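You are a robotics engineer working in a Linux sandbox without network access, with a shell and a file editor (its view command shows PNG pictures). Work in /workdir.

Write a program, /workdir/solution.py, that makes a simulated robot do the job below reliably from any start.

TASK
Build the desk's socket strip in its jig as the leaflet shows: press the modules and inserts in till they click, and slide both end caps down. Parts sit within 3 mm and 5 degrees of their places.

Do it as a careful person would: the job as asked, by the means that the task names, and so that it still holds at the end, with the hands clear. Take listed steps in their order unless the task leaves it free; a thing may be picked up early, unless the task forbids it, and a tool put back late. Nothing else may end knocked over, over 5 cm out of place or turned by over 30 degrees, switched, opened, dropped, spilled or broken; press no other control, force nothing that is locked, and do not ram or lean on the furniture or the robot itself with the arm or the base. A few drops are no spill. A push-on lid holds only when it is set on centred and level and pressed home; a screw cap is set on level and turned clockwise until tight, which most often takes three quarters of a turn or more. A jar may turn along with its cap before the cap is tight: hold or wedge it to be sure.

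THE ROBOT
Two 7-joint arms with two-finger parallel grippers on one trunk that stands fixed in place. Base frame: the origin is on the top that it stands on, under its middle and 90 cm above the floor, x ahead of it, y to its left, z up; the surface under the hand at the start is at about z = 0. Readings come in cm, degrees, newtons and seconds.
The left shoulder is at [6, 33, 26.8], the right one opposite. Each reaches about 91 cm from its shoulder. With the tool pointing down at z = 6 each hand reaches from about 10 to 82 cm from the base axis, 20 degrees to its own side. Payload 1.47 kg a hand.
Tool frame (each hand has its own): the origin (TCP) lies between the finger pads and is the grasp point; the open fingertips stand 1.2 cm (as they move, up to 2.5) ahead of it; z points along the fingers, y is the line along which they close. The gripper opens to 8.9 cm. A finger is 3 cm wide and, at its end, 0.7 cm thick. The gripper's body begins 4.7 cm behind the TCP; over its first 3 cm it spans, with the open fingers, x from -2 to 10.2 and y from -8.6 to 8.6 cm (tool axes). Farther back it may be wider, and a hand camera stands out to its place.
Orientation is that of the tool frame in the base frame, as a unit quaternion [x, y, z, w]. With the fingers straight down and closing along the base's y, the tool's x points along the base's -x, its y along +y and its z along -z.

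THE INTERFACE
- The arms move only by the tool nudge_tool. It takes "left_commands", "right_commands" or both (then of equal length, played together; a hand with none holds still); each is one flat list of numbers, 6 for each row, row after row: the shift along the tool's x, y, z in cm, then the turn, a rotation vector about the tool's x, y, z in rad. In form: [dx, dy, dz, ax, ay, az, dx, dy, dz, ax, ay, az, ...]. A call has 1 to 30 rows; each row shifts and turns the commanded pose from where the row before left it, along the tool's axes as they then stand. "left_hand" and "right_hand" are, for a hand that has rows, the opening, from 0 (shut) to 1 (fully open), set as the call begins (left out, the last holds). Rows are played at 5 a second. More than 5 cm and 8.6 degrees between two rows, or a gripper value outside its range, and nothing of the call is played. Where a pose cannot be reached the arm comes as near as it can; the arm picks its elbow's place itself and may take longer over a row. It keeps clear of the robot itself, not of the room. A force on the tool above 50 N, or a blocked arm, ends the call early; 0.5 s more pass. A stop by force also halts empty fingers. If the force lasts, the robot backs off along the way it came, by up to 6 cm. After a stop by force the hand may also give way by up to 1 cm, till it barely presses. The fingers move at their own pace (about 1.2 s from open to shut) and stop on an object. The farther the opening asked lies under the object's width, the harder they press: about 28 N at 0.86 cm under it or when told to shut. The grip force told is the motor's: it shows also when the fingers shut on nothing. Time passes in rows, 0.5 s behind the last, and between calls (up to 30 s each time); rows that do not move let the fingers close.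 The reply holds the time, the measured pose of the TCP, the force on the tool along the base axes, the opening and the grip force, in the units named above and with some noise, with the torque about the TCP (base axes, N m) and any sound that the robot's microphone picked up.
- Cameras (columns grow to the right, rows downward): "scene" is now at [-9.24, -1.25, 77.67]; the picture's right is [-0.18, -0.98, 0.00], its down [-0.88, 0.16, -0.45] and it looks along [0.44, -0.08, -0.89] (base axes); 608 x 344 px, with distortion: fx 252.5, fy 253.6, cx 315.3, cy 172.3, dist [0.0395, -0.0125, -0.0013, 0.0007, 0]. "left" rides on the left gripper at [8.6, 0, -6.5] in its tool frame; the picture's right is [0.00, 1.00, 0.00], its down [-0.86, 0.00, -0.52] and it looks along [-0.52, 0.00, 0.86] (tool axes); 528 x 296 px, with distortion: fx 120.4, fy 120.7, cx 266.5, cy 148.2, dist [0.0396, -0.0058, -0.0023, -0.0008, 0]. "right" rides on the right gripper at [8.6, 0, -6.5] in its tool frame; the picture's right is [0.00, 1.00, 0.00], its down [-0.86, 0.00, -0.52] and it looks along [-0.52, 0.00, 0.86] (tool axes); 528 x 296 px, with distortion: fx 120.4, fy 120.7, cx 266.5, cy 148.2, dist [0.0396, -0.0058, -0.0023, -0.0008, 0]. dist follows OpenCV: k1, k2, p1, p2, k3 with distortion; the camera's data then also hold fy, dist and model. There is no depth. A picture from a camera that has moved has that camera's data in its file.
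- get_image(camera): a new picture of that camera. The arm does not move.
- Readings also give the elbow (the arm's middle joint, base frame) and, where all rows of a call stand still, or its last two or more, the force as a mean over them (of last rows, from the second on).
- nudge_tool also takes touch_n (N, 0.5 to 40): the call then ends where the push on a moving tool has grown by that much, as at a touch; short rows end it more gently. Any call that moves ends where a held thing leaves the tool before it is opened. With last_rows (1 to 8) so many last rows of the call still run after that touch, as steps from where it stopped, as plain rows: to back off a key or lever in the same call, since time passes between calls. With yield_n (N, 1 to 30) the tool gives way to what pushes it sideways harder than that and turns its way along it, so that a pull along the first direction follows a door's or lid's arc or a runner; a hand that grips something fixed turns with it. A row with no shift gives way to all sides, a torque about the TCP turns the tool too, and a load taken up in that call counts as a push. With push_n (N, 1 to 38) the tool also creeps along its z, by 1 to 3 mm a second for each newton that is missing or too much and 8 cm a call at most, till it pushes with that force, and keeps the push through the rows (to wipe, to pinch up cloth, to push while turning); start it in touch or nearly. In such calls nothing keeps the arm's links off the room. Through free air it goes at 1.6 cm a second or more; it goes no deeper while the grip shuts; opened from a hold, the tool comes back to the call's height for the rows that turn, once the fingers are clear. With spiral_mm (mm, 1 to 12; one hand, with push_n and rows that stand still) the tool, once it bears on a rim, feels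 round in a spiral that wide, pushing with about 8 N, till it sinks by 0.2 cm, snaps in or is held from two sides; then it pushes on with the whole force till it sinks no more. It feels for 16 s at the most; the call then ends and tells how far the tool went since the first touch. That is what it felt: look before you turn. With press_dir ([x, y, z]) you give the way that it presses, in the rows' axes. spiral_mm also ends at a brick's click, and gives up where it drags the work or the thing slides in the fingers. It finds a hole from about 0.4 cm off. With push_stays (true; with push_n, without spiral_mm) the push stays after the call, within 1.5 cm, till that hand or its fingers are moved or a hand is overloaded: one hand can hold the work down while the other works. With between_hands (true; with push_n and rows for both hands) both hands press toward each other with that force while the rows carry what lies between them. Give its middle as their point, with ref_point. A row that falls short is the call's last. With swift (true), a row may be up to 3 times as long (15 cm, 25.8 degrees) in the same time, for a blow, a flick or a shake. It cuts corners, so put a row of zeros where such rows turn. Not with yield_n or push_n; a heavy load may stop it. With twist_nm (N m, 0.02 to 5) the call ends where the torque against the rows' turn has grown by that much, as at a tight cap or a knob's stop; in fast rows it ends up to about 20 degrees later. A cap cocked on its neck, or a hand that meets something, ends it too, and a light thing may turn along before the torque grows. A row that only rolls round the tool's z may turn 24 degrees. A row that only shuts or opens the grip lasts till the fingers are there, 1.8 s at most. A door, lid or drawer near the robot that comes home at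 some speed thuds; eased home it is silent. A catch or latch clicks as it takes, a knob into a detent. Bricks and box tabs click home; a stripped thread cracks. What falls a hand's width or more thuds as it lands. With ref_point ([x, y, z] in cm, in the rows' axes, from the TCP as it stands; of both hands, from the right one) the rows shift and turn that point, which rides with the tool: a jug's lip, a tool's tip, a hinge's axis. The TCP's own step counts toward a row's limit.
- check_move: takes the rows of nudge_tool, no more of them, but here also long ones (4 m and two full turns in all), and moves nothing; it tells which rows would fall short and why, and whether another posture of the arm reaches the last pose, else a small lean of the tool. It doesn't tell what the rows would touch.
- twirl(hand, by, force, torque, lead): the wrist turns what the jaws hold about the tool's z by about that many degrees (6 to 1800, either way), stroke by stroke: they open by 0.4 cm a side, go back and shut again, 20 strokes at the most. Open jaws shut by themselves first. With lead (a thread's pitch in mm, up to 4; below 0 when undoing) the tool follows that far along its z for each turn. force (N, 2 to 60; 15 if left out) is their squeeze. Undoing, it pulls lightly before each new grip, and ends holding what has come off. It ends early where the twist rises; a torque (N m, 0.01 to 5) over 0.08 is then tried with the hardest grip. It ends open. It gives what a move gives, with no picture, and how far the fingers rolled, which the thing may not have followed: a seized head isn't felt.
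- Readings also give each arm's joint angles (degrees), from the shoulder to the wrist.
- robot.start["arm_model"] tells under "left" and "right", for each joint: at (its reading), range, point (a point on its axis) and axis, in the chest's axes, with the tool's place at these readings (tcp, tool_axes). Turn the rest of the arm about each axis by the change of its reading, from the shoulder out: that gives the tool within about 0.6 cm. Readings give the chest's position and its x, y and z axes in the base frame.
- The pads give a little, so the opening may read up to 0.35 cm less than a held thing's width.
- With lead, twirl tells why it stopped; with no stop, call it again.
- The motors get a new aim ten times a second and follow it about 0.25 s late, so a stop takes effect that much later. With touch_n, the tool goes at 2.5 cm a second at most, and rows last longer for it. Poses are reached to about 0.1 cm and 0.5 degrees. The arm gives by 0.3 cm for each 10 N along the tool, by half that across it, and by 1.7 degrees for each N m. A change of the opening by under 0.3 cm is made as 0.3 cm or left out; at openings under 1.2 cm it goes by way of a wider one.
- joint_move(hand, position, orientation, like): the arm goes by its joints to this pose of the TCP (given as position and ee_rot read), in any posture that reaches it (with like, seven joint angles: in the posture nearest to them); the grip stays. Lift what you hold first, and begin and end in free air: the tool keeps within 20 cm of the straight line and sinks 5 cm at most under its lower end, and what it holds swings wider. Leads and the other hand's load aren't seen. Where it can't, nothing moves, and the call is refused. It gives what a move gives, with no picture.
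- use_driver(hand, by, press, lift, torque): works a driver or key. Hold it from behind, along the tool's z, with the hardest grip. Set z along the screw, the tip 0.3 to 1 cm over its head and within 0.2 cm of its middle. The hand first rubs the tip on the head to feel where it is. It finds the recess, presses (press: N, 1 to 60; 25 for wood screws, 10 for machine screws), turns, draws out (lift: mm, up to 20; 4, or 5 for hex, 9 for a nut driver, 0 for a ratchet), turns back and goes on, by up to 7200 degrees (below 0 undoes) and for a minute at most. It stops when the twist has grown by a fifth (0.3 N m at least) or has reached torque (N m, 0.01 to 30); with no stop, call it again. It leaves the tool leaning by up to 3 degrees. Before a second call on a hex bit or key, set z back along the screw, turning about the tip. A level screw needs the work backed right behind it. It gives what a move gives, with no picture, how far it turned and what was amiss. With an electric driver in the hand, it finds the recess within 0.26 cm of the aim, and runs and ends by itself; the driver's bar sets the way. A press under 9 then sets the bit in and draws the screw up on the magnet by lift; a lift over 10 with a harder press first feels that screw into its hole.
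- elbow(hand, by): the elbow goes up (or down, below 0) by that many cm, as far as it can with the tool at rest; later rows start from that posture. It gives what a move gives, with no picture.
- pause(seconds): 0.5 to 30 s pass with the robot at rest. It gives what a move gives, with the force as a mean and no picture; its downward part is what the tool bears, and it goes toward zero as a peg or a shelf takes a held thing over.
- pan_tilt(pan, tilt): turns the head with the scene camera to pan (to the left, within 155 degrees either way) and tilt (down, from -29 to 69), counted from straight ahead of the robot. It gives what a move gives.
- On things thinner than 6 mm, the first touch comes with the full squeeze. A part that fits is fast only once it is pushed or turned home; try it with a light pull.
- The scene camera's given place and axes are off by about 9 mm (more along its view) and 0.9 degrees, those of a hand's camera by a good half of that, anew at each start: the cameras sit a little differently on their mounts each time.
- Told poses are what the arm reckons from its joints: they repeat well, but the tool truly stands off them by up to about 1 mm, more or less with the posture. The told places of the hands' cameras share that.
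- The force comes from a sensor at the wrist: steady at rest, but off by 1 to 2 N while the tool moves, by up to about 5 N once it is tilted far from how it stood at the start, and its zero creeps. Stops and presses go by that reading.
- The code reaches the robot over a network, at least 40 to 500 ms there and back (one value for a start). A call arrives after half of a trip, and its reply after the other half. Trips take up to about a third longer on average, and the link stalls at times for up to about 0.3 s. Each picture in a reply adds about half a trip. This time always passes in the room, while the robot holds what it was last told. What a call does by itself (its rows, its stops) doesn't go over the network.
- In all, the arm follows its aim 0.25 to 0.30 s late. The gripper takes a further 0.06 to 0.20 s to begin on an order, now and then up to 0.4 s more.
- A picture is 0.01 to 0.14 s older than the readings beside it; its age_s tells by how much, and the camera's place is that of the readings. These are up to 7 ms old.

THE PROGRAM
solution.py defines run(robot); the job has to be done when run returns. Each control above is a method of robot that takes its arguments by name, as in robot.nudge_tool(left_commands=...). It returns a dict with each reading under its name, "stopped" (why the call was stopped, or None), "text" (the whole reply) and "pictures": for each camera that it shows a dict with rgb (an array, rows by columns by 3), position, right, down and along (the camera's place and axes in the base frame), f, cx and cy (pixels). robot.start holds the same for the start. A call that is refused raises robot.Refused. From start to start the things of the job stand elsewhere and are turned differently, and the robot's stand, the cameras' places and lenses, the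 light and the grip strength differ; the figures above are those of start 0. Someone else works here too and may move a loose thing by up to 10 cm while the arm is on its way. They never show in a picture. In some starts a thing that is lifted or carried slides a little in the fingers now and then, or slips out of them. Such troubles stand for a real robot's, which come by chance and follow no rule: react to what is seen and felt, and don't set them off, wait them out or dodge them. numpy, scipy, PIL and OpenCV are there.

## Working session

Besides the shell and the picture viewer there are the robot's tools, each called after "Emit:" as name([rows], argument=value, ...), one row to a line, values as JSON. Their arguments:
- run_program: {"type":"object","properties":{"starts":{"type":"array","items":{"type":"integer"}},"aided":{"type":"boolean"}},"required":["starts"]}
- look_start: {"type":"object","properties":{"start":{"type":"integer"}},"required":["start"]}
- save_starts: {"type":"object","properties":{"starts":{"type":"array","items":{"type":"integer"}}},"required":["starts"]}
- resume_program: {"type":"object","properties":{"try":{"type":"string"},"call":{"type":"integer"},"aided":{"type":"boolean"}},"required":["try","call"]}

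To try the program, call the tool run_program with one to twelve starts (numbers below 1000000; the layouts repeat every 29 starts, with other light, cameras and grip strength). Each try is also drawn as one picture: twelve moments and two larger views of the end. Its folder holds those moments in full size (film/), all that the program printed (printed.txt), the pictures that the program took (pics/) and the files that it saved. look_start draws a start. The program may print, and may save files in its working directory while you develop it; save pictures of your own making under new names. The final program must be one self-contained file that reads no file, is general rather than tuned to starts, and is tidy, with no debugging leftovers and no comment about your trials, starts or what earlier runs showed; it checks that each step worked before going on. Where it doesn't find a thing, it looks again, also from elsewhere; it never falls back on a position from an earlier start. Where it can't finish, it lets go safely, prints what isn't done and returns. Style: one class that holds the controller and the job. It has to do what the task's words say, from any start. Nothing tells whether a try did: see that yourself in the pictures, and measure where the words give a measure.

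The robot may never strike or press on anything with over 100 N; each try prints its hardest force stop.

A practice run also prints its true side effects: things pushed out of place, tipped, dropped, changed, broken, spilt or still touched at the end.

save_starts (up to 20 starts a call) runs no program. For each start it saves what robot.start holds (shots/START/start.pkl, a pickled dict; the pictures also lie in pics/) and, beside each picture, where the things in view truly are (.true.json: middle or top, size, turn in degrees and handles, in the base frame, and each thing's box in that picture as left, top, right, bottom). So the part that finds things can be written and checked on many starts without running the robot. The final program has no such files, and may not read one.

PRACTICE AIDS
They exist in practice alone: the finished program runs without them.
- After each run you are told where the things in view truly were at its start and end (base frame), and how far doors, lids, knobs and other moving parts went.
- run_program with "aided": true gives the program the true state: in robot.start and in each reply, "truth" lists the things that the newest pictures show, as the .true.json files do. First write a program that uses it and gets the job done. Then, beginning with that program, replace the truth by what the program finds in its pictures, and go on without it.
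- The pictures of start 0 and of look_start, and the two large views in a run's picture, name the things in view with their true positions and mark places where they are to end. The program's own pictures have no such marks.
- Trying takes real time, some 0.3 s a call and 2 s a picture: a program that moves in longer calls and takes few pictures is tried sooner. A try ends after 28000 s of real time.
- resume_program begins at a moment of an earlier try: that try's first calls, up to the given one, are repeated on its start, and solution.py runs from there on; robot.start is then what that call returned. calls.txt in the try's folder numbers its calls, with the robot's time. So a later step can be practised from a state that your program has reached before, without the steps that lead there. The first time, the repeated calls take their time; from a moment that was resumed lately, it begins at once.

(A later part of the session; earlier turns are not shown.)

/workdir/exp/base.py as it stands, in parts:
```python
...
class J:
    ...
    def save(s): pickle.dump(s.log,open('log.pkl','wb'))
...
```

View /tmp/o.png

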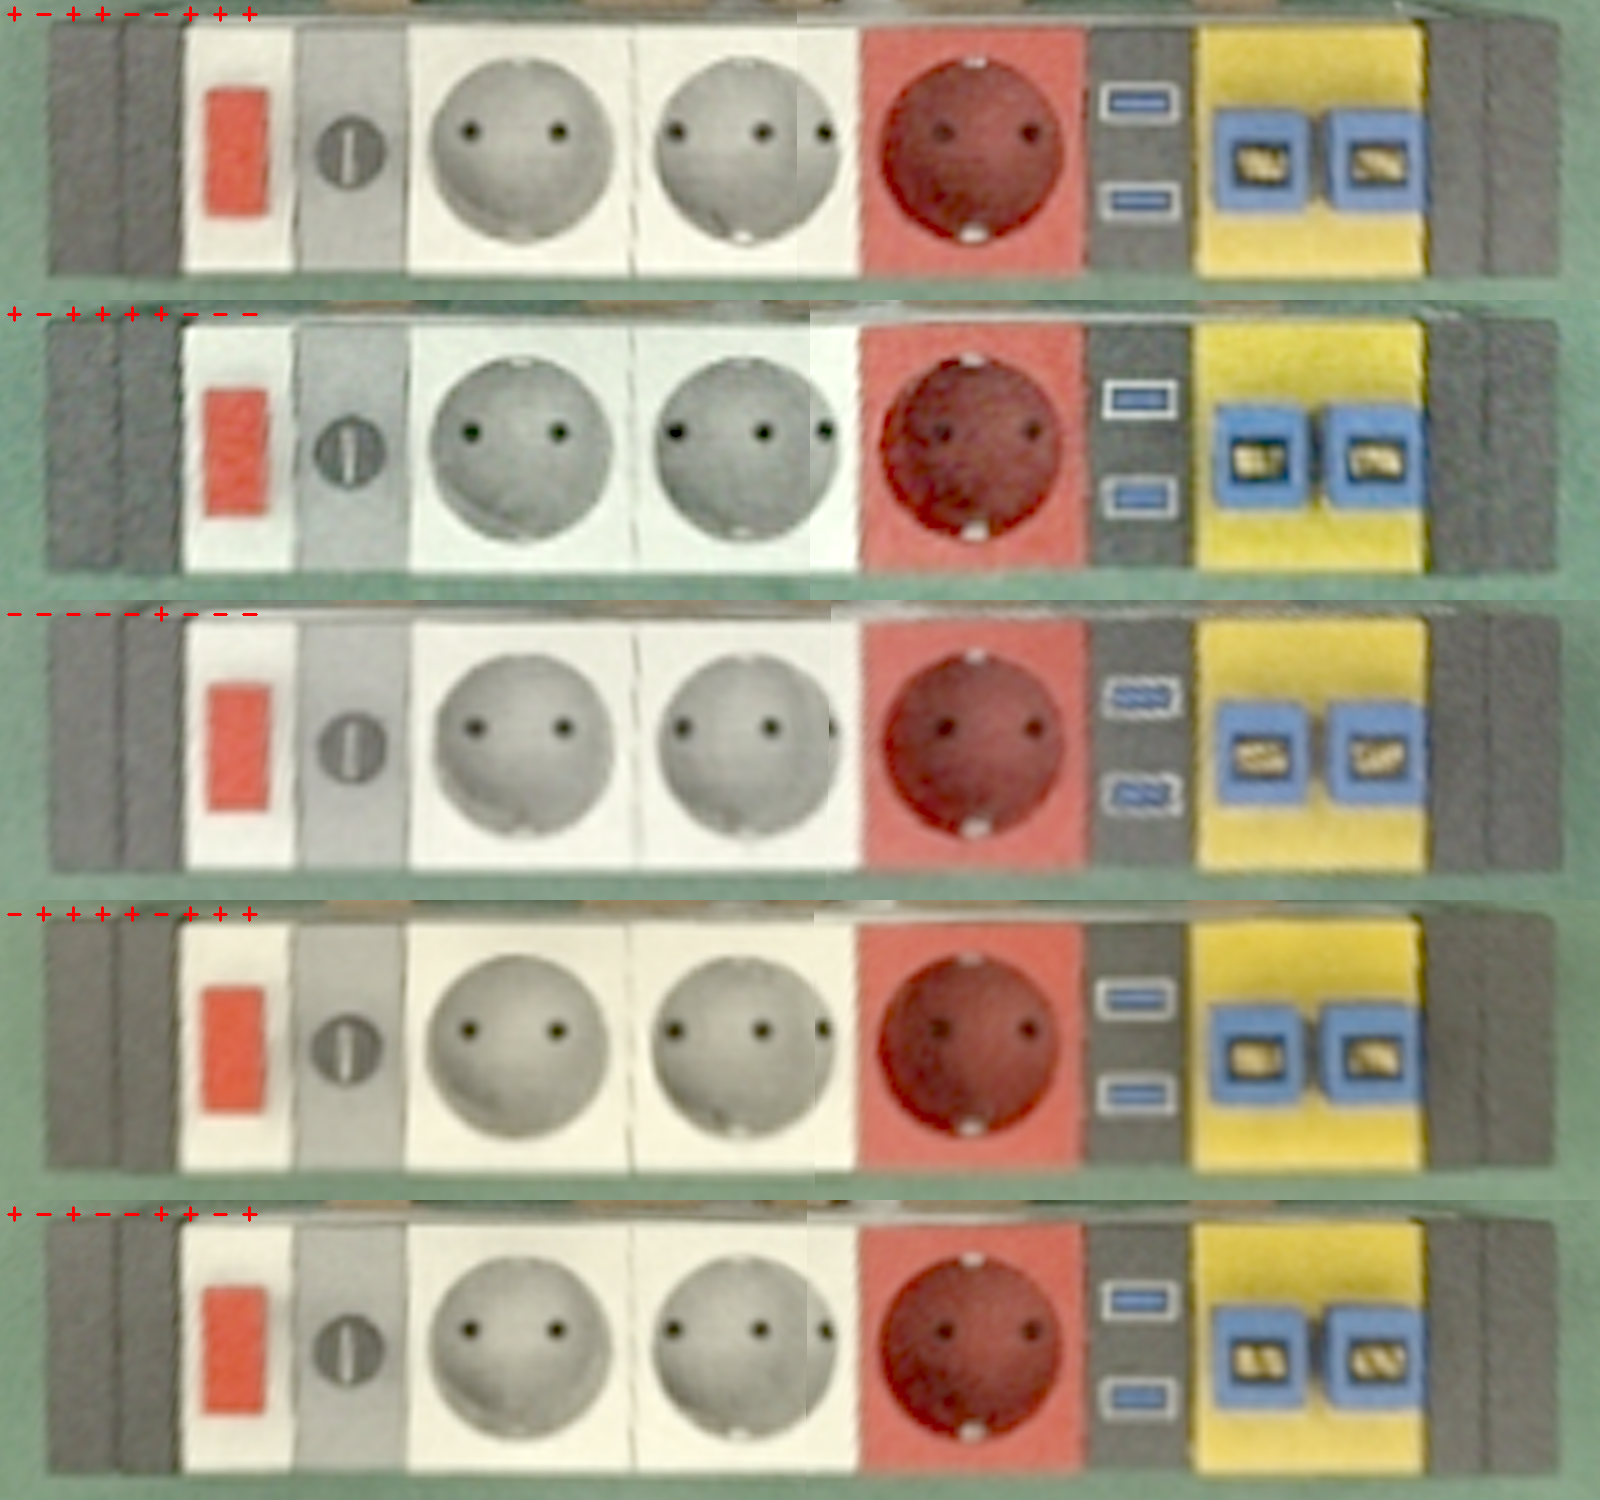

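View /tmp/o2.png

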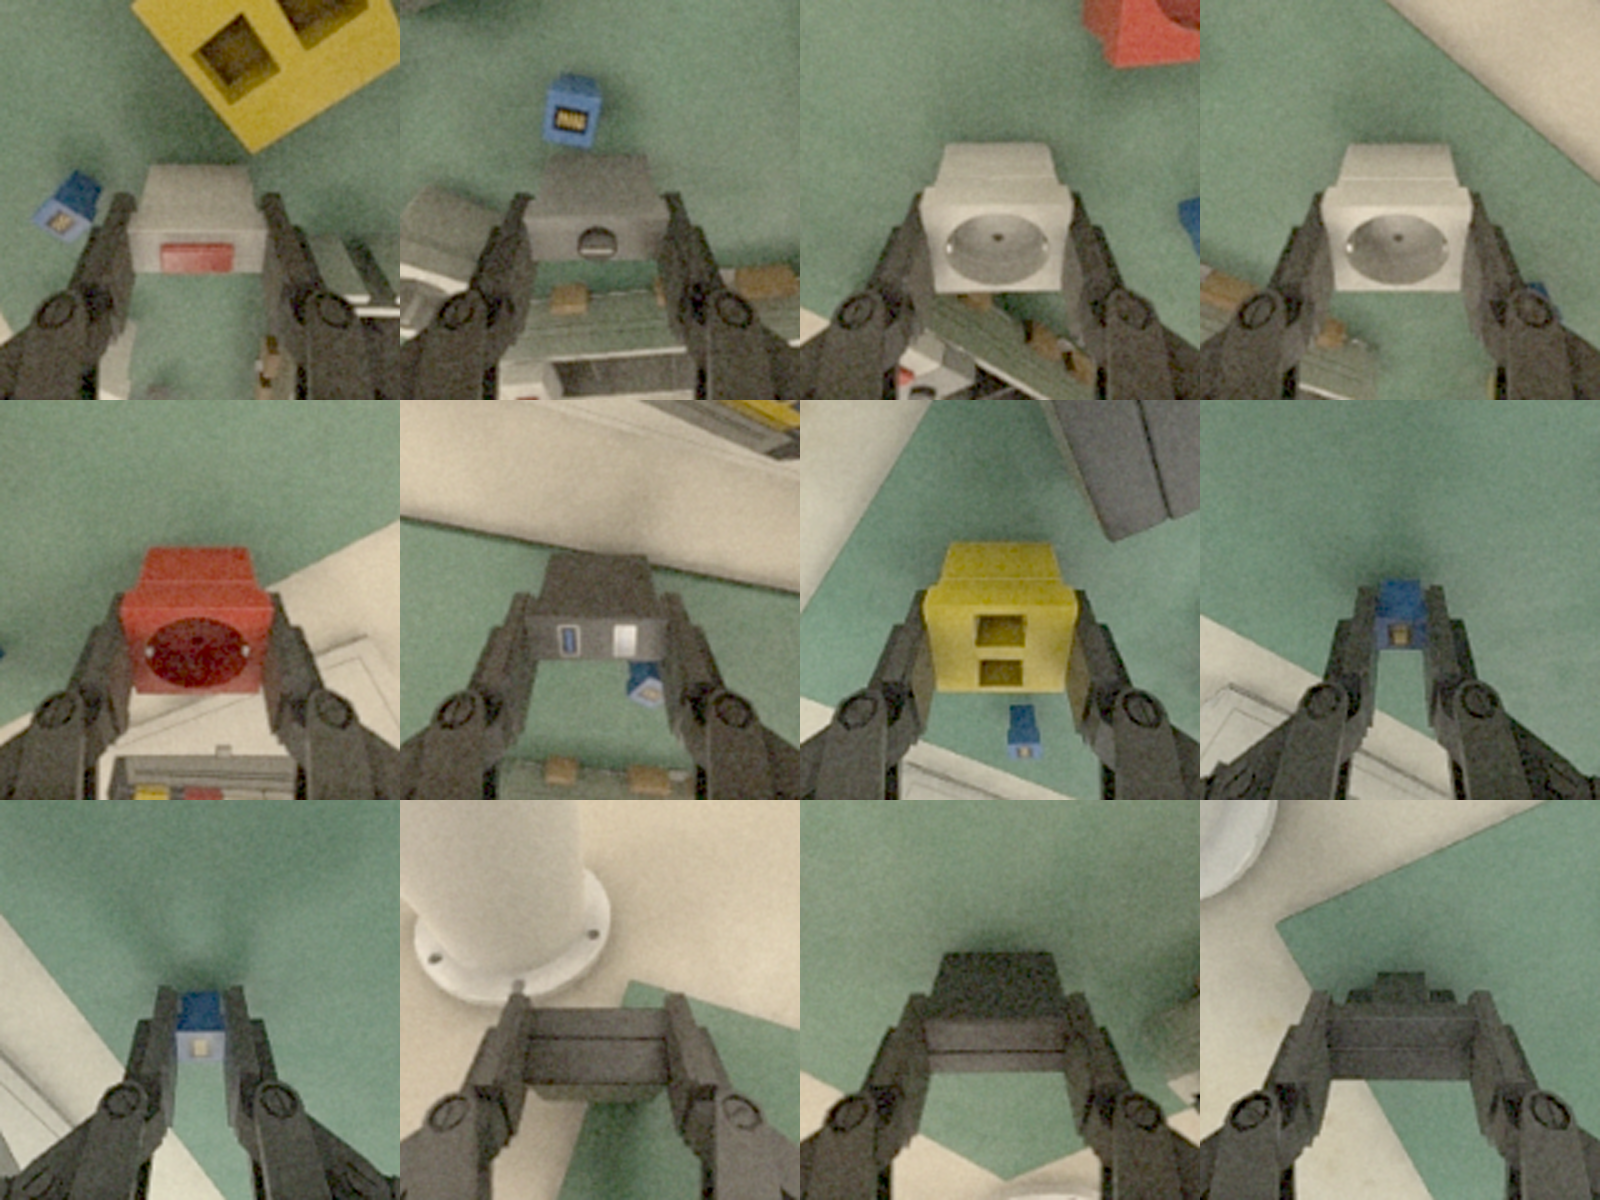

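```bash
cd /workdir && cmp solution.py good/v4_final.py && wc -l solution.py && ls runs | tail -20 && grep -n "print(\|open(\|truth" solution.py
```

```text
1586 solution.py
017_start239
017_start240
017_start242
017_start244
017_start246
017_start249
017_start253
017_start255
018_start1015
018_start1017
018_start1018
018_start1020
018_start1023
018_start1028
018_start1033
018_start1035
018_start1040
018_start1041
018_start1042
018_start1043
1577:            print("Stopped:", trouble)
1580:            print("Not done:", ", ".join(step.kind for step in self.to_do()))
1582:            print("The socket strip is built.")
```

Emit:
run_program(starts=[1016,1019,1021,1022,1024,1025,1026,1027,1029])

```text
start 1016: the program ran to its end; ended at 630 s after 408 calls; force stops 0; side effects: none; picture: runs/019_start1016/film.png
truly, at the start (base frame, cm): channel end cap middle [21.7, 31.7, 3.1], turned -41.0 degrees; channel end cap middle [16.3, -12.9, 3.1], turned -13.0 degrees; switch module middle [40.9, -9.6, 3.1], turned -43.0 degrees; fuse module middle [30.6, 17.2, 3.1], turned -50.0 degrees; white mains module middle [39.4, 22.3, 2.9], turned 124.0 degrees; white mains module middle [31.9, -12.5, 2.9], turned 81.0 degrees; red mains module middle [30.8, 26.1, 2.9], turned -116.0 degrees; charging module middle [24.2, -12.5, 2.9], turned -4.0 degrees; network module middle [25.9, -26.9, 2.7], turned -98.0 degrees; network insert middle [43.4, 12.5, 1.2], turned -5.0 degrees; network insert middle [29.8, -1.7, 2.0], turned 10.0 degrees; socket strip leaflet middle [57.5, 0.8, 13.3], turned -90.0 degrees; spray bottle trigger middle [62.5, 35.8, 22.5], turned to -0.0 degrees (shut 0.0, open 20.0); spray bottle middle [60.5, 38.9, 13.5],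 turned 124.0 degrees; sponge middle [38.0, 51.0, 1.6]; green assembly board middle [28.5, 5.0, 1.1], turned -90.0 degrees
truly, at the end (base frame, cm): channel end cap middle [21.6, 18.8, 3.1], turned 90.0 degrees; channel end cap middle [21.5, -8.8, 3.1], turned -90.0 degrees; switch module middle [21.6, 16.2, 3.5], turned 91.0 degrees; fuse module middle [21.6, 14.0, 3.5], turned -90.0 degrees; white mains module middle [21.6, 10.6, 3.3], turned 90.0 degrees; white mains module middle [21.6, 6.1, 3.3], turned 90.0 degrees; red mains module middle [21.6, 1.6, 3.3], turned -90.0 degrees; charging module middle [21.6, -1.8, 3.3], turned -90.0 degrees; network module middle [21.6, -5.2, 3.3], turned -90.0 degrees; network insert middle [21.6, -6.3, 5.1], turned 90.0 degrees; network insert middle [21.6, -4.1, 5.1], turned -89.0 degrees; sponge middle [38.0, 51.0, 1.6]
truly, parts that move: spray bottle trigger turns from 0 (shut) to 20 (open) degrees: -0 at the start, -0 to -0 on the way, -0 at the end
The socket strip is built.

start 1019: the program ran to its end; ended at 559 s after 393 calls; force stops 0; side effects: none; picture: runs/019_start1019/film.png
truly, at the start (base frame, cm): channel end cap middle [23.3, 8.3, 3.1], turned -86.0 degrees; channel end cap middle [22.9, -30.3, 3.1], turned 149.0 degrees; switch module middle [34.4, -23.7, 3.1], turned 165.0 degrees; fuse module middle [30.1, 7.5, 3.1], turned 129.0 degrees; white mains module middle [41.6, 3.5, 2.9], turned 37.0 degrees; white mains module middle [41.6, -27.7, 2.9], turned -7.0 degrees; red mains module middle [44.9, 14.8, 2.9], turned 158.0 degrees; charging module middle [34.7, -4.0, 2.9], turned 157.0 degrees; network module middle [35.6, -38.7, 2.9], turned 82.0 degrees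; network insert middle [46.5, -3.2, 2.0], turned -177.0 degrees; network insert middle [27.7, -26.4, 2.0], turned 170.0 degrees; green assembly board middle [33.5, -10.0, 1.1], turned -90.0 degrees; socket strip channel middle [26.5, -10.0, 2.6], turned -90.0 degrees; socket strip leaflet middle [62.6, -6.2, 13.3], turned -90.0 degrees; spray bottle trigger middle [69.5, 23.4, 22.5], turned to -0.0 degrees (shut 0.0, open 20.0); sponge middle [43.0, 36.0, 1.6]
truly, at the end (base frame, cm): channel end cap middle [26.5, 3.8, 3.1], turned 90.0 degrees; channel end cap middle [26.4, -23.8, 3.1], turned -90.0 degrees; switch module middle [26.5, 1.3, 3.5], turned 90.0 degrees; fuse module middle [26.5, -1.0, 3.5], turned -90.0 degrees; white mains module middle [26.5, -4.3, 3.3], turned 90.0 degrees; white mains module middle [26.5, -8.8, 3.3], turned 90.0 degrees; red mains module middle [26.5, -13.3, 3.3], turned 90.0 degrees; charging module middle [26.5, -16.7, 3.3], turned 90.0 degrees; network module middle [26.5, -20.1, 3.3], turned 90.0 degrees; network insert middle [26.5, -21.2, 5.1], turned -90.0 degrees; network insert middle [26.5, -19.0, 5.1], turned -90.0 degrees
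truly, parts that move: spray bottle trigger turns from 0 (shut) to 20 (open) degrees: -0 at the start, -0 to -0 on the way, -0 at the end; left desk cable flap turns from 0 (shut) to 105 (open) degrees: -0 at the start, -0 to -0 on the way, -0 at the end
The socket strip is built.

start 1021: the program ran to its end; ended at 691 s after 450 calls; force stops 0; side effects: none; picture: runs/019_start1021/film.png
truly, at the start (base frame, cm): channel end cap middle [19.3, 31.4, 3.1], turned -22.0 degrees; channel end cap middle [41.4, -17.1, 3.1], turned -98.0 degrees; switch module middle [26.7, -7.6, 3.1], turned -153.0 degrees; fuse module middle [35.2, 24.9, 3.1], turned 147.0 degrees; white mains module middle [29.1, 25.7, 2.9], turned 177.0 degrees; white mains module middle [38.3, -0.2, 2.9], turned 115.0 degrees; red mains module middle [31.3, 12.5, 2.9], turned -97.0 degrees; charging module middle [42.2, 28.9, 2.9], turned 148.0 degrees; network module middle [30.7, -20.5, 2.9], turned 126.0 degrees; network insert middle [42.0, 21.8, 2.0], turned 179.0 degrees; network insert middle [32.8, 3.8, 2.0], turned -18.0 degrees; socket strip leaflet middle [57.8, 16.3, 13.3], turned -96.0 degrees; green assembly board middle [28.5, 10.0, 1.1], turned -90.0 degrees; socket strip channel middle [21.5, 10.0, 2.6], turned -90.0 degrees; spray bottle trigger middle [70.5, 44.5, 22.5], turned to -0.0 degrees (shut 0.0, open 20.0); sponge middle [38.0, 56.0, 1.6]
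truly, at the end (base frame, cm): channel end cap middle [21.6, 23.8, 3.1], turned 90.0 degrees; channel end cap middle [21.5, -3.9, 3.1], turned -90.0 degrees; switch module middle [21.5, 21.2, 3.5], turned -90.0 degrees; fuse module middle [21.5, 18.9, 3.5], turned 90.0 degrees; white mains module middle [21.6, 15.6, 3.3], turned -90.0 degrees; white mains module middle [21.6, 11.1, 3.3], turned -90.0 degrees; red mains module middle [21.6, 6.6, 3.3], turned -90.0 degrees; charging module middle [21.6, 3.2, 3.3], turned 90.0 degrees; network module middle [21.6, -0.2, 3.3], turned 90.0 degrees; network insert middle [21.6, -1.3, 5.1], turned -90.0 degrees; network insert middle [21.6, 0.9, 5.1], turned -90.0 degrees
truly, parts that move: spray bottle trigger turns from 0 (shut) to 20 (open) degrees: -0 at the start, -0 to -0 on the way, -0 at the end; left desk cable flap turns from 0 (shut) to 105 (open) degrees: -0 at the start, -0 to -0 on the way, -0 at the end
The socket strip is built.

start 1022: the program ran to its end; ended at 624 s after 397 calls; force stops 0; side effects: none; picture: runs/019_start1022/film.png
truly, at the start (base frame, cm): channel end cap middle [33.1, 32.3, 3.1], turned 113.0 degrees; channel end cap middle [30.1, -25.4, 3.1], turned 135.0 degrees; switch module middle [23.1, -11.8, 3.1], turned -97.0 degrees; fuse module middle [39.7, 6.3, 3.1], turned 113.0 degrees; white mains module middle [39.7, 25.4, 2.9], turned -35.0 degrees; white mains module middle [30.3, -0.2, 2.9], turned -114.0 degrees; red mains module middle [32.9, 8.5, 2.9], turned -94.0 degrees; charging module middle [27.8, 23.6, 2.9], turned 72.0 degrees; network module middle [41.6, -22.6, 2.9], turned -51.0 degrees; network insert middle [39.8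, 16.3, 2.0], turned 75.0 degrees; network insert middle [40.7, -10.9, 2.0], turned -153.0 degrees; spray bottle trigger middle [63.4, 38.7, 22.5], turned to -0.0 degrees (shut 0.0, open 20.0); socket strip leaflet middle [54.9, 4.2, 13.3], turned -92.0 degrees; spray bottle middle [62.2, 42.2, 13.5], turned 110.0 degrees; green assembly board middle [28.5, 5.0, 1.1], turned -90.0 degrees; sponge middle [38.0, 51.0, 1.6]
truly, at the end (base frame, cm): channel end cap middle [21.5, 18.8, 3.1], turned 90.0 degrees; channel end cap middle [21.6, -8.8, 3.1], turned -90.0 degrees; switch module middle [21.6, 16.3, 3.5], turned 90.0 degrees; fuse module middle [21.6, 14.1, 3.5], turned 90.0 degrees; white mains module middle [21.6, 6.2, 3.3], turned -90.0 degrees; white mains module middle [21.6, 10.7, 3.3], turned -90.0 degrees; red mains module middle [21.6, 1.7, 3.3], turned -90.0 degrees; charging module middle [21.6, -1.7, 3.3], turned -91.0 degrees; network module middle [21.6, -5.1, 3.3], turned -90.0 degrees; network insert middle [21.6, -6.2, 5.1], turned 90.0 degrees; network insert middle [21.6, -4.0, 5.1], turned -90.0 degrees; sponge middle [38.0, 51.0, 1.6]
truly, parts that move: spray bottle trigger turns from 0 (shut) to 20 (open) degrees: -0 at the start, -0 to -0 on the way, -0 at the end; left desk cable flap turns from 0 (shut) to 105 (open) degrees: -0 at the start, -0 to -0 on the way, -0 at the end
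The socket strip is built.

start 1024: the program ran to its end; ended at 661 s after 420 calls; force stops 0; side effects: none; picture: runs/019_start1024/film.png
truly, at the start (base frame, cm): channel end cap middle [46.5, 25.6, 3.1], turned -163.0 degrees; channel end cap middle [36.0, -29.7, 3.1], turned -57.0 degrees; switch module middle [34.5, -22.0, 3.1], turned -90.0 degrees; fuse module middle [33.3, -0.6, 3.1], turned -9.0 degrees; white mains module middle [36.7, 17.0, 2.9], turned 144.0 degrees; white mains module middle [37.4, -14.0, 2.9], turned -18.0 degrees; red mains module middle [28.7, 14.9, 2.9], turned 49.0 degrees; charging module middle [44.4, -18.2, 2.9], turned -26.0 degrees; network module middle [20.8, -34.4, 2.9], turned 91.0 degrees; network insert middle [40.3, 6.0, 2.0], turned 21.0 degrees; network insert middle [43.9, -23.8, 2.0], turned -15.0 degrees; green assembly board middle [33.5, -5.0, 1.1], turned -90.0 degrees; socket strip channel middle [26.5, -5.0, 2.6], turned -90.0 degrees; socket strip leaflet middle [61.0, 2.4, 13.3], turned -93.0 degrees; spray bottle trigger middle [71.8, 30.8, 22.5], turned to -0.0 degrees (shut 0.0, open 20.0)
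truly, at the end (base frame, cm): channel end cap middle [26.6, 8.8, 3.1], turned 90.0 degrees; channel end cap middle [26.5, -18.8, 3.1], turned -90.0 degrees; switch module middle [26.6, 6.3, 3.5], turned -90.0 degrees; fuse module middle [26.6, 4.0, 3.5], turned -90.0 degrees; white mains module middle [26.5, -3.9, 3.3], turned 90.0 degrees; white mains module middle [26.5, 0.6, 3.3], turned -90.0 degrees; red mains module middle [26.5, -8.4, 3.3], turned -90.0 degrees; charging module middle [26.5, -11.7, 3.3], turned -90.0 degrees; network module middle [26.5, -15.1, 3.3], turned -90.0 degrees; network insert middle [26.5, -16.2, 5.1], turned -90.0 degrees; network insert middle [26.5, -14.0, 5.1], turned -90.0 degrees; sponge middle [43.0, 41.0, 1.6]
truly, parts that move: spray bottle trigger turns from 0 (shut) to 20 (open) degrees: -0 at the start, -0 to -0 on the way, -0 at the end; left desk cable flap turns from 0 (shut) to 105 (open) degrees: -0 at the start, -0 to -0 on the way, -0 at the end
The socket strip is built.

start 1025: the program ran to its end; ended at 748 s after 490 calls; force stops 0; side effects: none; picture: runs/019_start1025/film.png
truly, at the start (base frame, cm): channel end cap middle [45.1, -23.2, 3.1], turned -69.0 degrees; switch module middle [34.5, -12.0, 3.1], turned -90.0 degrees; fuse module middle [35.9, 21.9, 3.1], turned 36.0 degrees; white mains module middle [44.5, 20.9, 2.9], turned -113.0 degrees; white mains module middle [40.1, -6.8, 2.9], turned -173.0 degrees; red mains module middle [36.5, 29.0, 2.9], turned -90.0 degrees; charging module middle [46.6, -2.6, 2.9], turned 150.0 degrees; network module middle [18.2, -24.2, 2.6], turned 80.0 degrees; network insert middle [31.1, 29.3, 2.0], turned -92.0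 degrees; network insert middle [42.5, -12.0, 2.0], turned -90.0 degrees; socket strip leaflet middle [62.5, -6.4, 13.3], turned -92.0 degrees; green assembly board middle [33.5, 5.0, 1.1], turned -90.0 degrees; socket strip channel middle [26.5, 5.0, 2.6], turned -90.0 degrees; spray bottle trigger middle [69.4, 41.5, 22.5], turned to -0.0 degrees (shut 0.0, open 20.0); sponge middle [43.0, 51.0, 1.6]; spray bottle middle [69.6, 45.1, 13.5], turned 86.0 degrees
truly, at the end (base frame, cm): channel end cap middle [26.5, -8.8, 3.1], turned -90.0 degrees; channel end cap middle [26.6, 18.8, 3.1], turned 90.0 degrees; switch module middle [26.5, 16.3, 3.5], turned -90.0 degrees; fuse module middle [26.5, 14.0, 3.5], turned 90.0 degrees; white mains module middle [26.5, 10.6, 3.3], turned -90.0 degrees; white mains module middle [26.5, 6.1, 3.3], turned -90.0 degrees; red mains module middle [26.5, 1.6, 3.3], turned -91.0 degrees; charging module middle [26.5, -1.7, 3.3], turned 90.0 degrees; network module middle [26.5, -5.1, 3.3], turned 90.0 degrees; network insert middle [26.5, -4.0, 5.1], turned -90.0 degrees; sponge middle [43.0, 51.0, 1.6]
truly, parts that move: spray bottle trigger turns from 0 (shut) to 20 (open) degrees: -0 at the start, -0 to -0 on the way, -0 at the end; left desk cable flap turns from 0 (shut) to 105 (open) degrees: -0 at the start, -0 to -0 on the way, -0 at the end
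The socket strip is built.

start 1026: the program ran to its end; ended at 691 s after 393 calls; force stops 0; side effects: none; picture: runs/019_start1026/film.png
truly, at the start (base frame, cm): channel end cap middle [17.8, 24.1, 3.1], turned -160.0 degrees; channel end cap middle [16.0, -20.0, 3.1], turned -147.0 degrees; switch module middle [31.9, -17.2, 3.1], turned 36.0 degrees; fuse module middle [39.0, 5.3, 3.1], turned -59.0 degrees; white mains module middle [38.6, 19.6, 2.9], turned 1.0 degrees; white mains module middle [38.2, -9.1, 2.9], turned 161.0 degrees; red mains module middle [26.0, 21.0, 2.9], turned -147.0 degrees; charging module middle [40.9, -1.7, 2.9], turned 106.0 degrees; network module middle [19.1, -27.3, 2.9], turned 65.0 degrees; network insert middle [29.0, 11.5, 2.0], turned 156.0 degrees; network insert middle [41.3, -17.0, 2.0], turned -114.0 degrees; spray bottle trigger middle [62.3, 29.8, 22.5], turned to -0.0 degrees (shut 0.0, open 20.0); socket strip leaflet middle [58.7, 2.7, 13.3], turned -96.0 degrees; spray bottle middle [62.4, 33.4, 13.5], turned 88.0 degrees; green assembly board middle [28.5, 0.0, 1.1], turned -90.0 degrees; socket strip channel middle [21.5, 0.0, 2.6], turned -90.0 degrees
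truly, at the end (base frame, cm): channel end cap middle [21.5, 13.8, 3.1], turned 90.0 degrees; channel end cap middle [21.5, -13.8, 3.1], turned -90.0 degrees; switch module middle [21.5, 11.2, 3.5], turned 90.0 degrees; fuse module middle [21.5, 9.0, 3.5], turned -90.0 degrees; white mains module middle [21.5, 5.6, 3.3], turned 90.0 degrees; white mains module middle [21.5, 1.1, 3.3], turned -90.0 degrees; red mains module middle [21.5, -3.4, 3.3], turned -89.0 degrees; charging module middle [21.5, -6.8, 3.3], turned 90.0 degrees; network module middle [21.5, -10.2, 3.3], turned 90.0 degrees; network insert middle [21.5, -11.3, 5.1], turned 91.0 degrees; network insert middle [21.5, -9.1, 5.1], turned -90.0 degrees; sponge middle [38.0, 46.0, 1.6]
truly, parts that move: spray bottle trigger turns from 0 (shut) to 20 (open) degrees: -0 at the start, -0 to -0 on the way, -0 at the end; left desk cable flap turns from 0 (shut) to 105 (open) degrees: -0 at the start, -0 to -0 on the way, -0 at the end
The socket strip is built.

start 1027: the program ran to its end; ended at 731 s after 478 calls; force stops 0; side effects: none; picture: runs/019_start1027/film.png
truly, at the start (base frame, cm): channel end cap middle [28.9, 26.1, 1.3], turned -83.0 degrees; channel end cap middle [38.5, -31.5, 3.1], turned -153.0 degrees; switch module middle [34.1, -24.3, 3.1], turned -121.0 degrees; fuse module middle [29.7, -4.7, 3.1], turned 99.0 degrees; white mains module middle [37.0, 4.4, 2.9], turned 47.0 degrees; white mains module middle [40.8, -14.5, 2.9], turned -64.0 degrees; red mains module middle [28.3, 10.2, 2.9], turned -89.0 degrees; charging module middle [39.4, 11.3, 2.9], turned 76.0 degrees; network module middle [33.1, -40.7, 2.9], turned -85.0 degrees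; network insert middle [28.3, 0.6, 2.0], turned -42.0 degrees; network insert middle [28.8, -15.6, 2.0], turned -72.0 degrees; socket strip leaflet middle [57.5, -12.3, 13.3], turned -90.0 degrees; spray bottle trigger middle [68.0, 23.5, 22.5], turned to -0.0 degrees (shut 0.0, open 20.0); green assembly board middle [28.5, -10.0, 1.1], turned -90.0 degrees; socket strip channel middle [21.5, -10.0, 2.6], turned -90.0 degrees; spray bottle middle [65.0, 25.6, 13.5], turned 144.0 degrees
truly, at the end (base frame, cm): channel end cap middle [21.5, -23.8, 3.1], turned -90.0 degrees; channel end cap middle [21.5, 3.7, 3.1], turned 90.0 degrees; switch module middle [21.5, 1.2, 3.5], turned -90.0 degrees; fuse module middle [21.5, -1.1, 3.5], turned 90.0 degrees; white mains module middle [21.5, -4.4, 3.3], turned -90.0 degrees; white mains module middle [21.5, -8.9, 3.3], turned -90.0 degrees; red mains module middle [21.5, -13.4, 3.3], turned -90.0 degrees; charging module middle [21.5, -16.8, 3.3], turned -90.0 degrees; network module middle [21.5, -20.2, 3.3], turned 90.0 degrees; network insert middle [21.5, -21.3, 5.1], turned -90.0 degrees; network insert middle [21.5, -19.1, 5.1], turned -90.0 degrees; sponge middle [38.0, 36.0, 1.6]
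truly, parts that move: spray bottle trigger turns from 0 (shut) to 20 (open) degrees: -0 at the start, -0 to -0 on the way, -0 at the end; left desk cable flap turns from 0 (shut) to 105 (open) degrees: -0 at the start, -0 to -0 on the way, -0 at the end
The socket strip is built.

start 1029: the program ran to its end; ended at 737 s after 423 calls; force stops 0; side effects: none; picture: runs/019_start1029/film.png
truly, at the start (base frame, cm): channel end cap middle [25.5, 34.4, 1.3], turned -106.0 degrees; channel end cap middle [15.0, -11.3, 3.1], turned 0.0 degrees; switch module middle [28.5, -6.5, 3.1], turned 156.0 degrees; fuse module middle [40.1, 7.0, 3.1], turned -53.0 degrees; white mains module middle [40.7, 18.0, 2.9], turned -159.0 degrees; white mains module middle [37.4, -7.4, 2.9], turned -173.0 degrees; red mains module middle [30.5, 22.6, 2.9], turned 108.0 degrees; charging module middle [42.1, 1.4, 2.9], turned 75.0 degrees; network module middle [39.5, -28.1, 2.9], turned 114.0 degrees; network insert middle [31.8, 15.9, 2.0], turned 105.0 degrees; network insert middle [40.0, -14.4, 2.0], turned -123.0 degrees; spray bottle trigger middle [62.4, 32.5, 22.5], turned to -0.0 degrees (shut 0.0, open 20.0); socket strip leaflet middle [58.0, 1.8, 13.3], turned -93.0 degrees; spray bottle middle [61.7, 36.1, 13.5], turned 100.0 degrees; green assembly board middle [28.5, 0.0, 1.1], turned -90.0 degrees; socket strip channel middle [21.5, 0.0, 2.6], turned -90.0 degrees
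truly, at the end (base frame, cm): channel end cap middle [21.5, -13.8, 3.1], turned -90.0 degrees; channel end cap middle [21.5, 13.8, 3.1], turned 90.0 degrees; switch module middle [21.6, 11.2, 3.5], turned -90.0 degrees; fuse module middle [21.6, 9.0, 3.5], turned -90.0 degrees; white mains module middle [21.6, 1.1, 3.3], turned -90.0 degrees; white mains module middle [21.6, 5.6, 3.3], turned -90.0 degrees; red mains module middle [21.6, -3.4, 3.3], turned 90.0 degrees; charging module middle [21.5, -6.8, 3.3], turned 90.0 degrees; network module middle [21.5, -10.1, 3.3], turned 90.0 degrees; network insert middle [21.6, -11.2, 5.1], turned 90.0 degrees; network insert middle [21.5, -9.0, 5.1], turned -89.0 degrees; sponge middle [38.0, 46.0, 1.6]
truly, parts that move: spray bottle trigger turns from 0 (shut) to 20 (open) degrees: -0 at the start, -0 to -0 on the way, -0 at the end; left desk cable flap turns from 0 (shut) to 105 (open) degrees: -0 at the start, -0 to -0 on the way, -0 at the end
The socket strip is built.
```

View /workdir/runs/019_start1025/film.png

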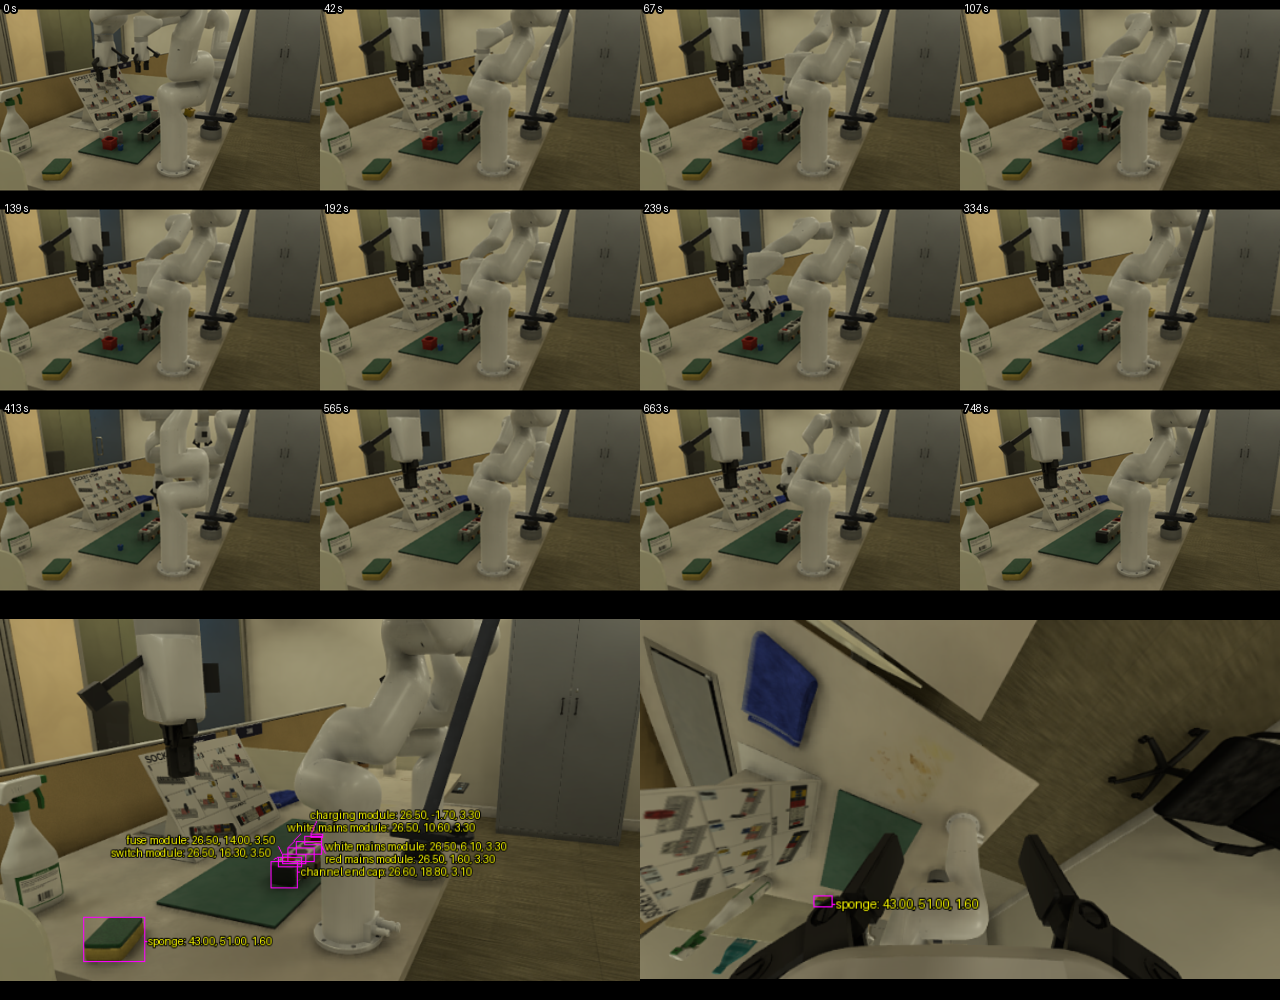

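```bash
cd /workdir && ls runs/019_start1025 && ls runs/019_start1025/pics | tail -12 && ls runs/019_start1025/film && tail -5 runs/019_start1025/calls.txt && head -20 runs/019_start1025/calls.txt | cut -c1-250
```

```text
calls.txt
film
film.png
pics
printed.txt
solution.py
510_right.json
510_right.png
516_right.json
516_right.png
520_right.json
520_right.png
525_right.json
525_right.png
538_right.json
538_right.png
540_right.json
540_right.png
00_0s.png
01_42s.png
02_67s.png
03_107s.png
04_139s.png
05_192s.png
06_239s.png
07_334s.png
08_413s.png
09_565s.png
10_663s.png
11_748s.png
484 742.3 s joint_move
485 742.4 s get_image
486 744.7 s joint_move
487 744.8 s get_image
488 748.4 s joint_move
1 1.0 s nudge_tool
2 2.4 s nudge_tool
3 6.0 s joint_move
4 10.7 s joint_move
5 10.8 s get_image
6 12.7 s joint_move
7 12.8 s get_image
8 14.6 s joint_move
9 14.7 s get_image
10 16.8 s joint_move
11 16.9 s get_image
12 19.5 s joint_move
13 19.6 s get_image
14 22.4 s joint_move
15 22.5 s get_image
16 24.3 s joint_move
17 24.4 s get_image
18 26.0 s joint_move
19 26.1 s get_image
20 27.9 s joint_move
```

```bash
cd /workdir && python3 -c "
from PIL import Image
a=[Image.open('runs/019_start1025/pics/%s_right.png'%n) for n in ('538','540')]
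W,H=a[0].size
o=Image.new('RGB',(W*2,H*4))
for i,im in enumerate(a):
    o.paste(im.resize((W*2,H*2),Image.LANCZOS),(0,i*H*2))
o.save('/tmp/end1025.png')
"
```

```text
(no output)
```

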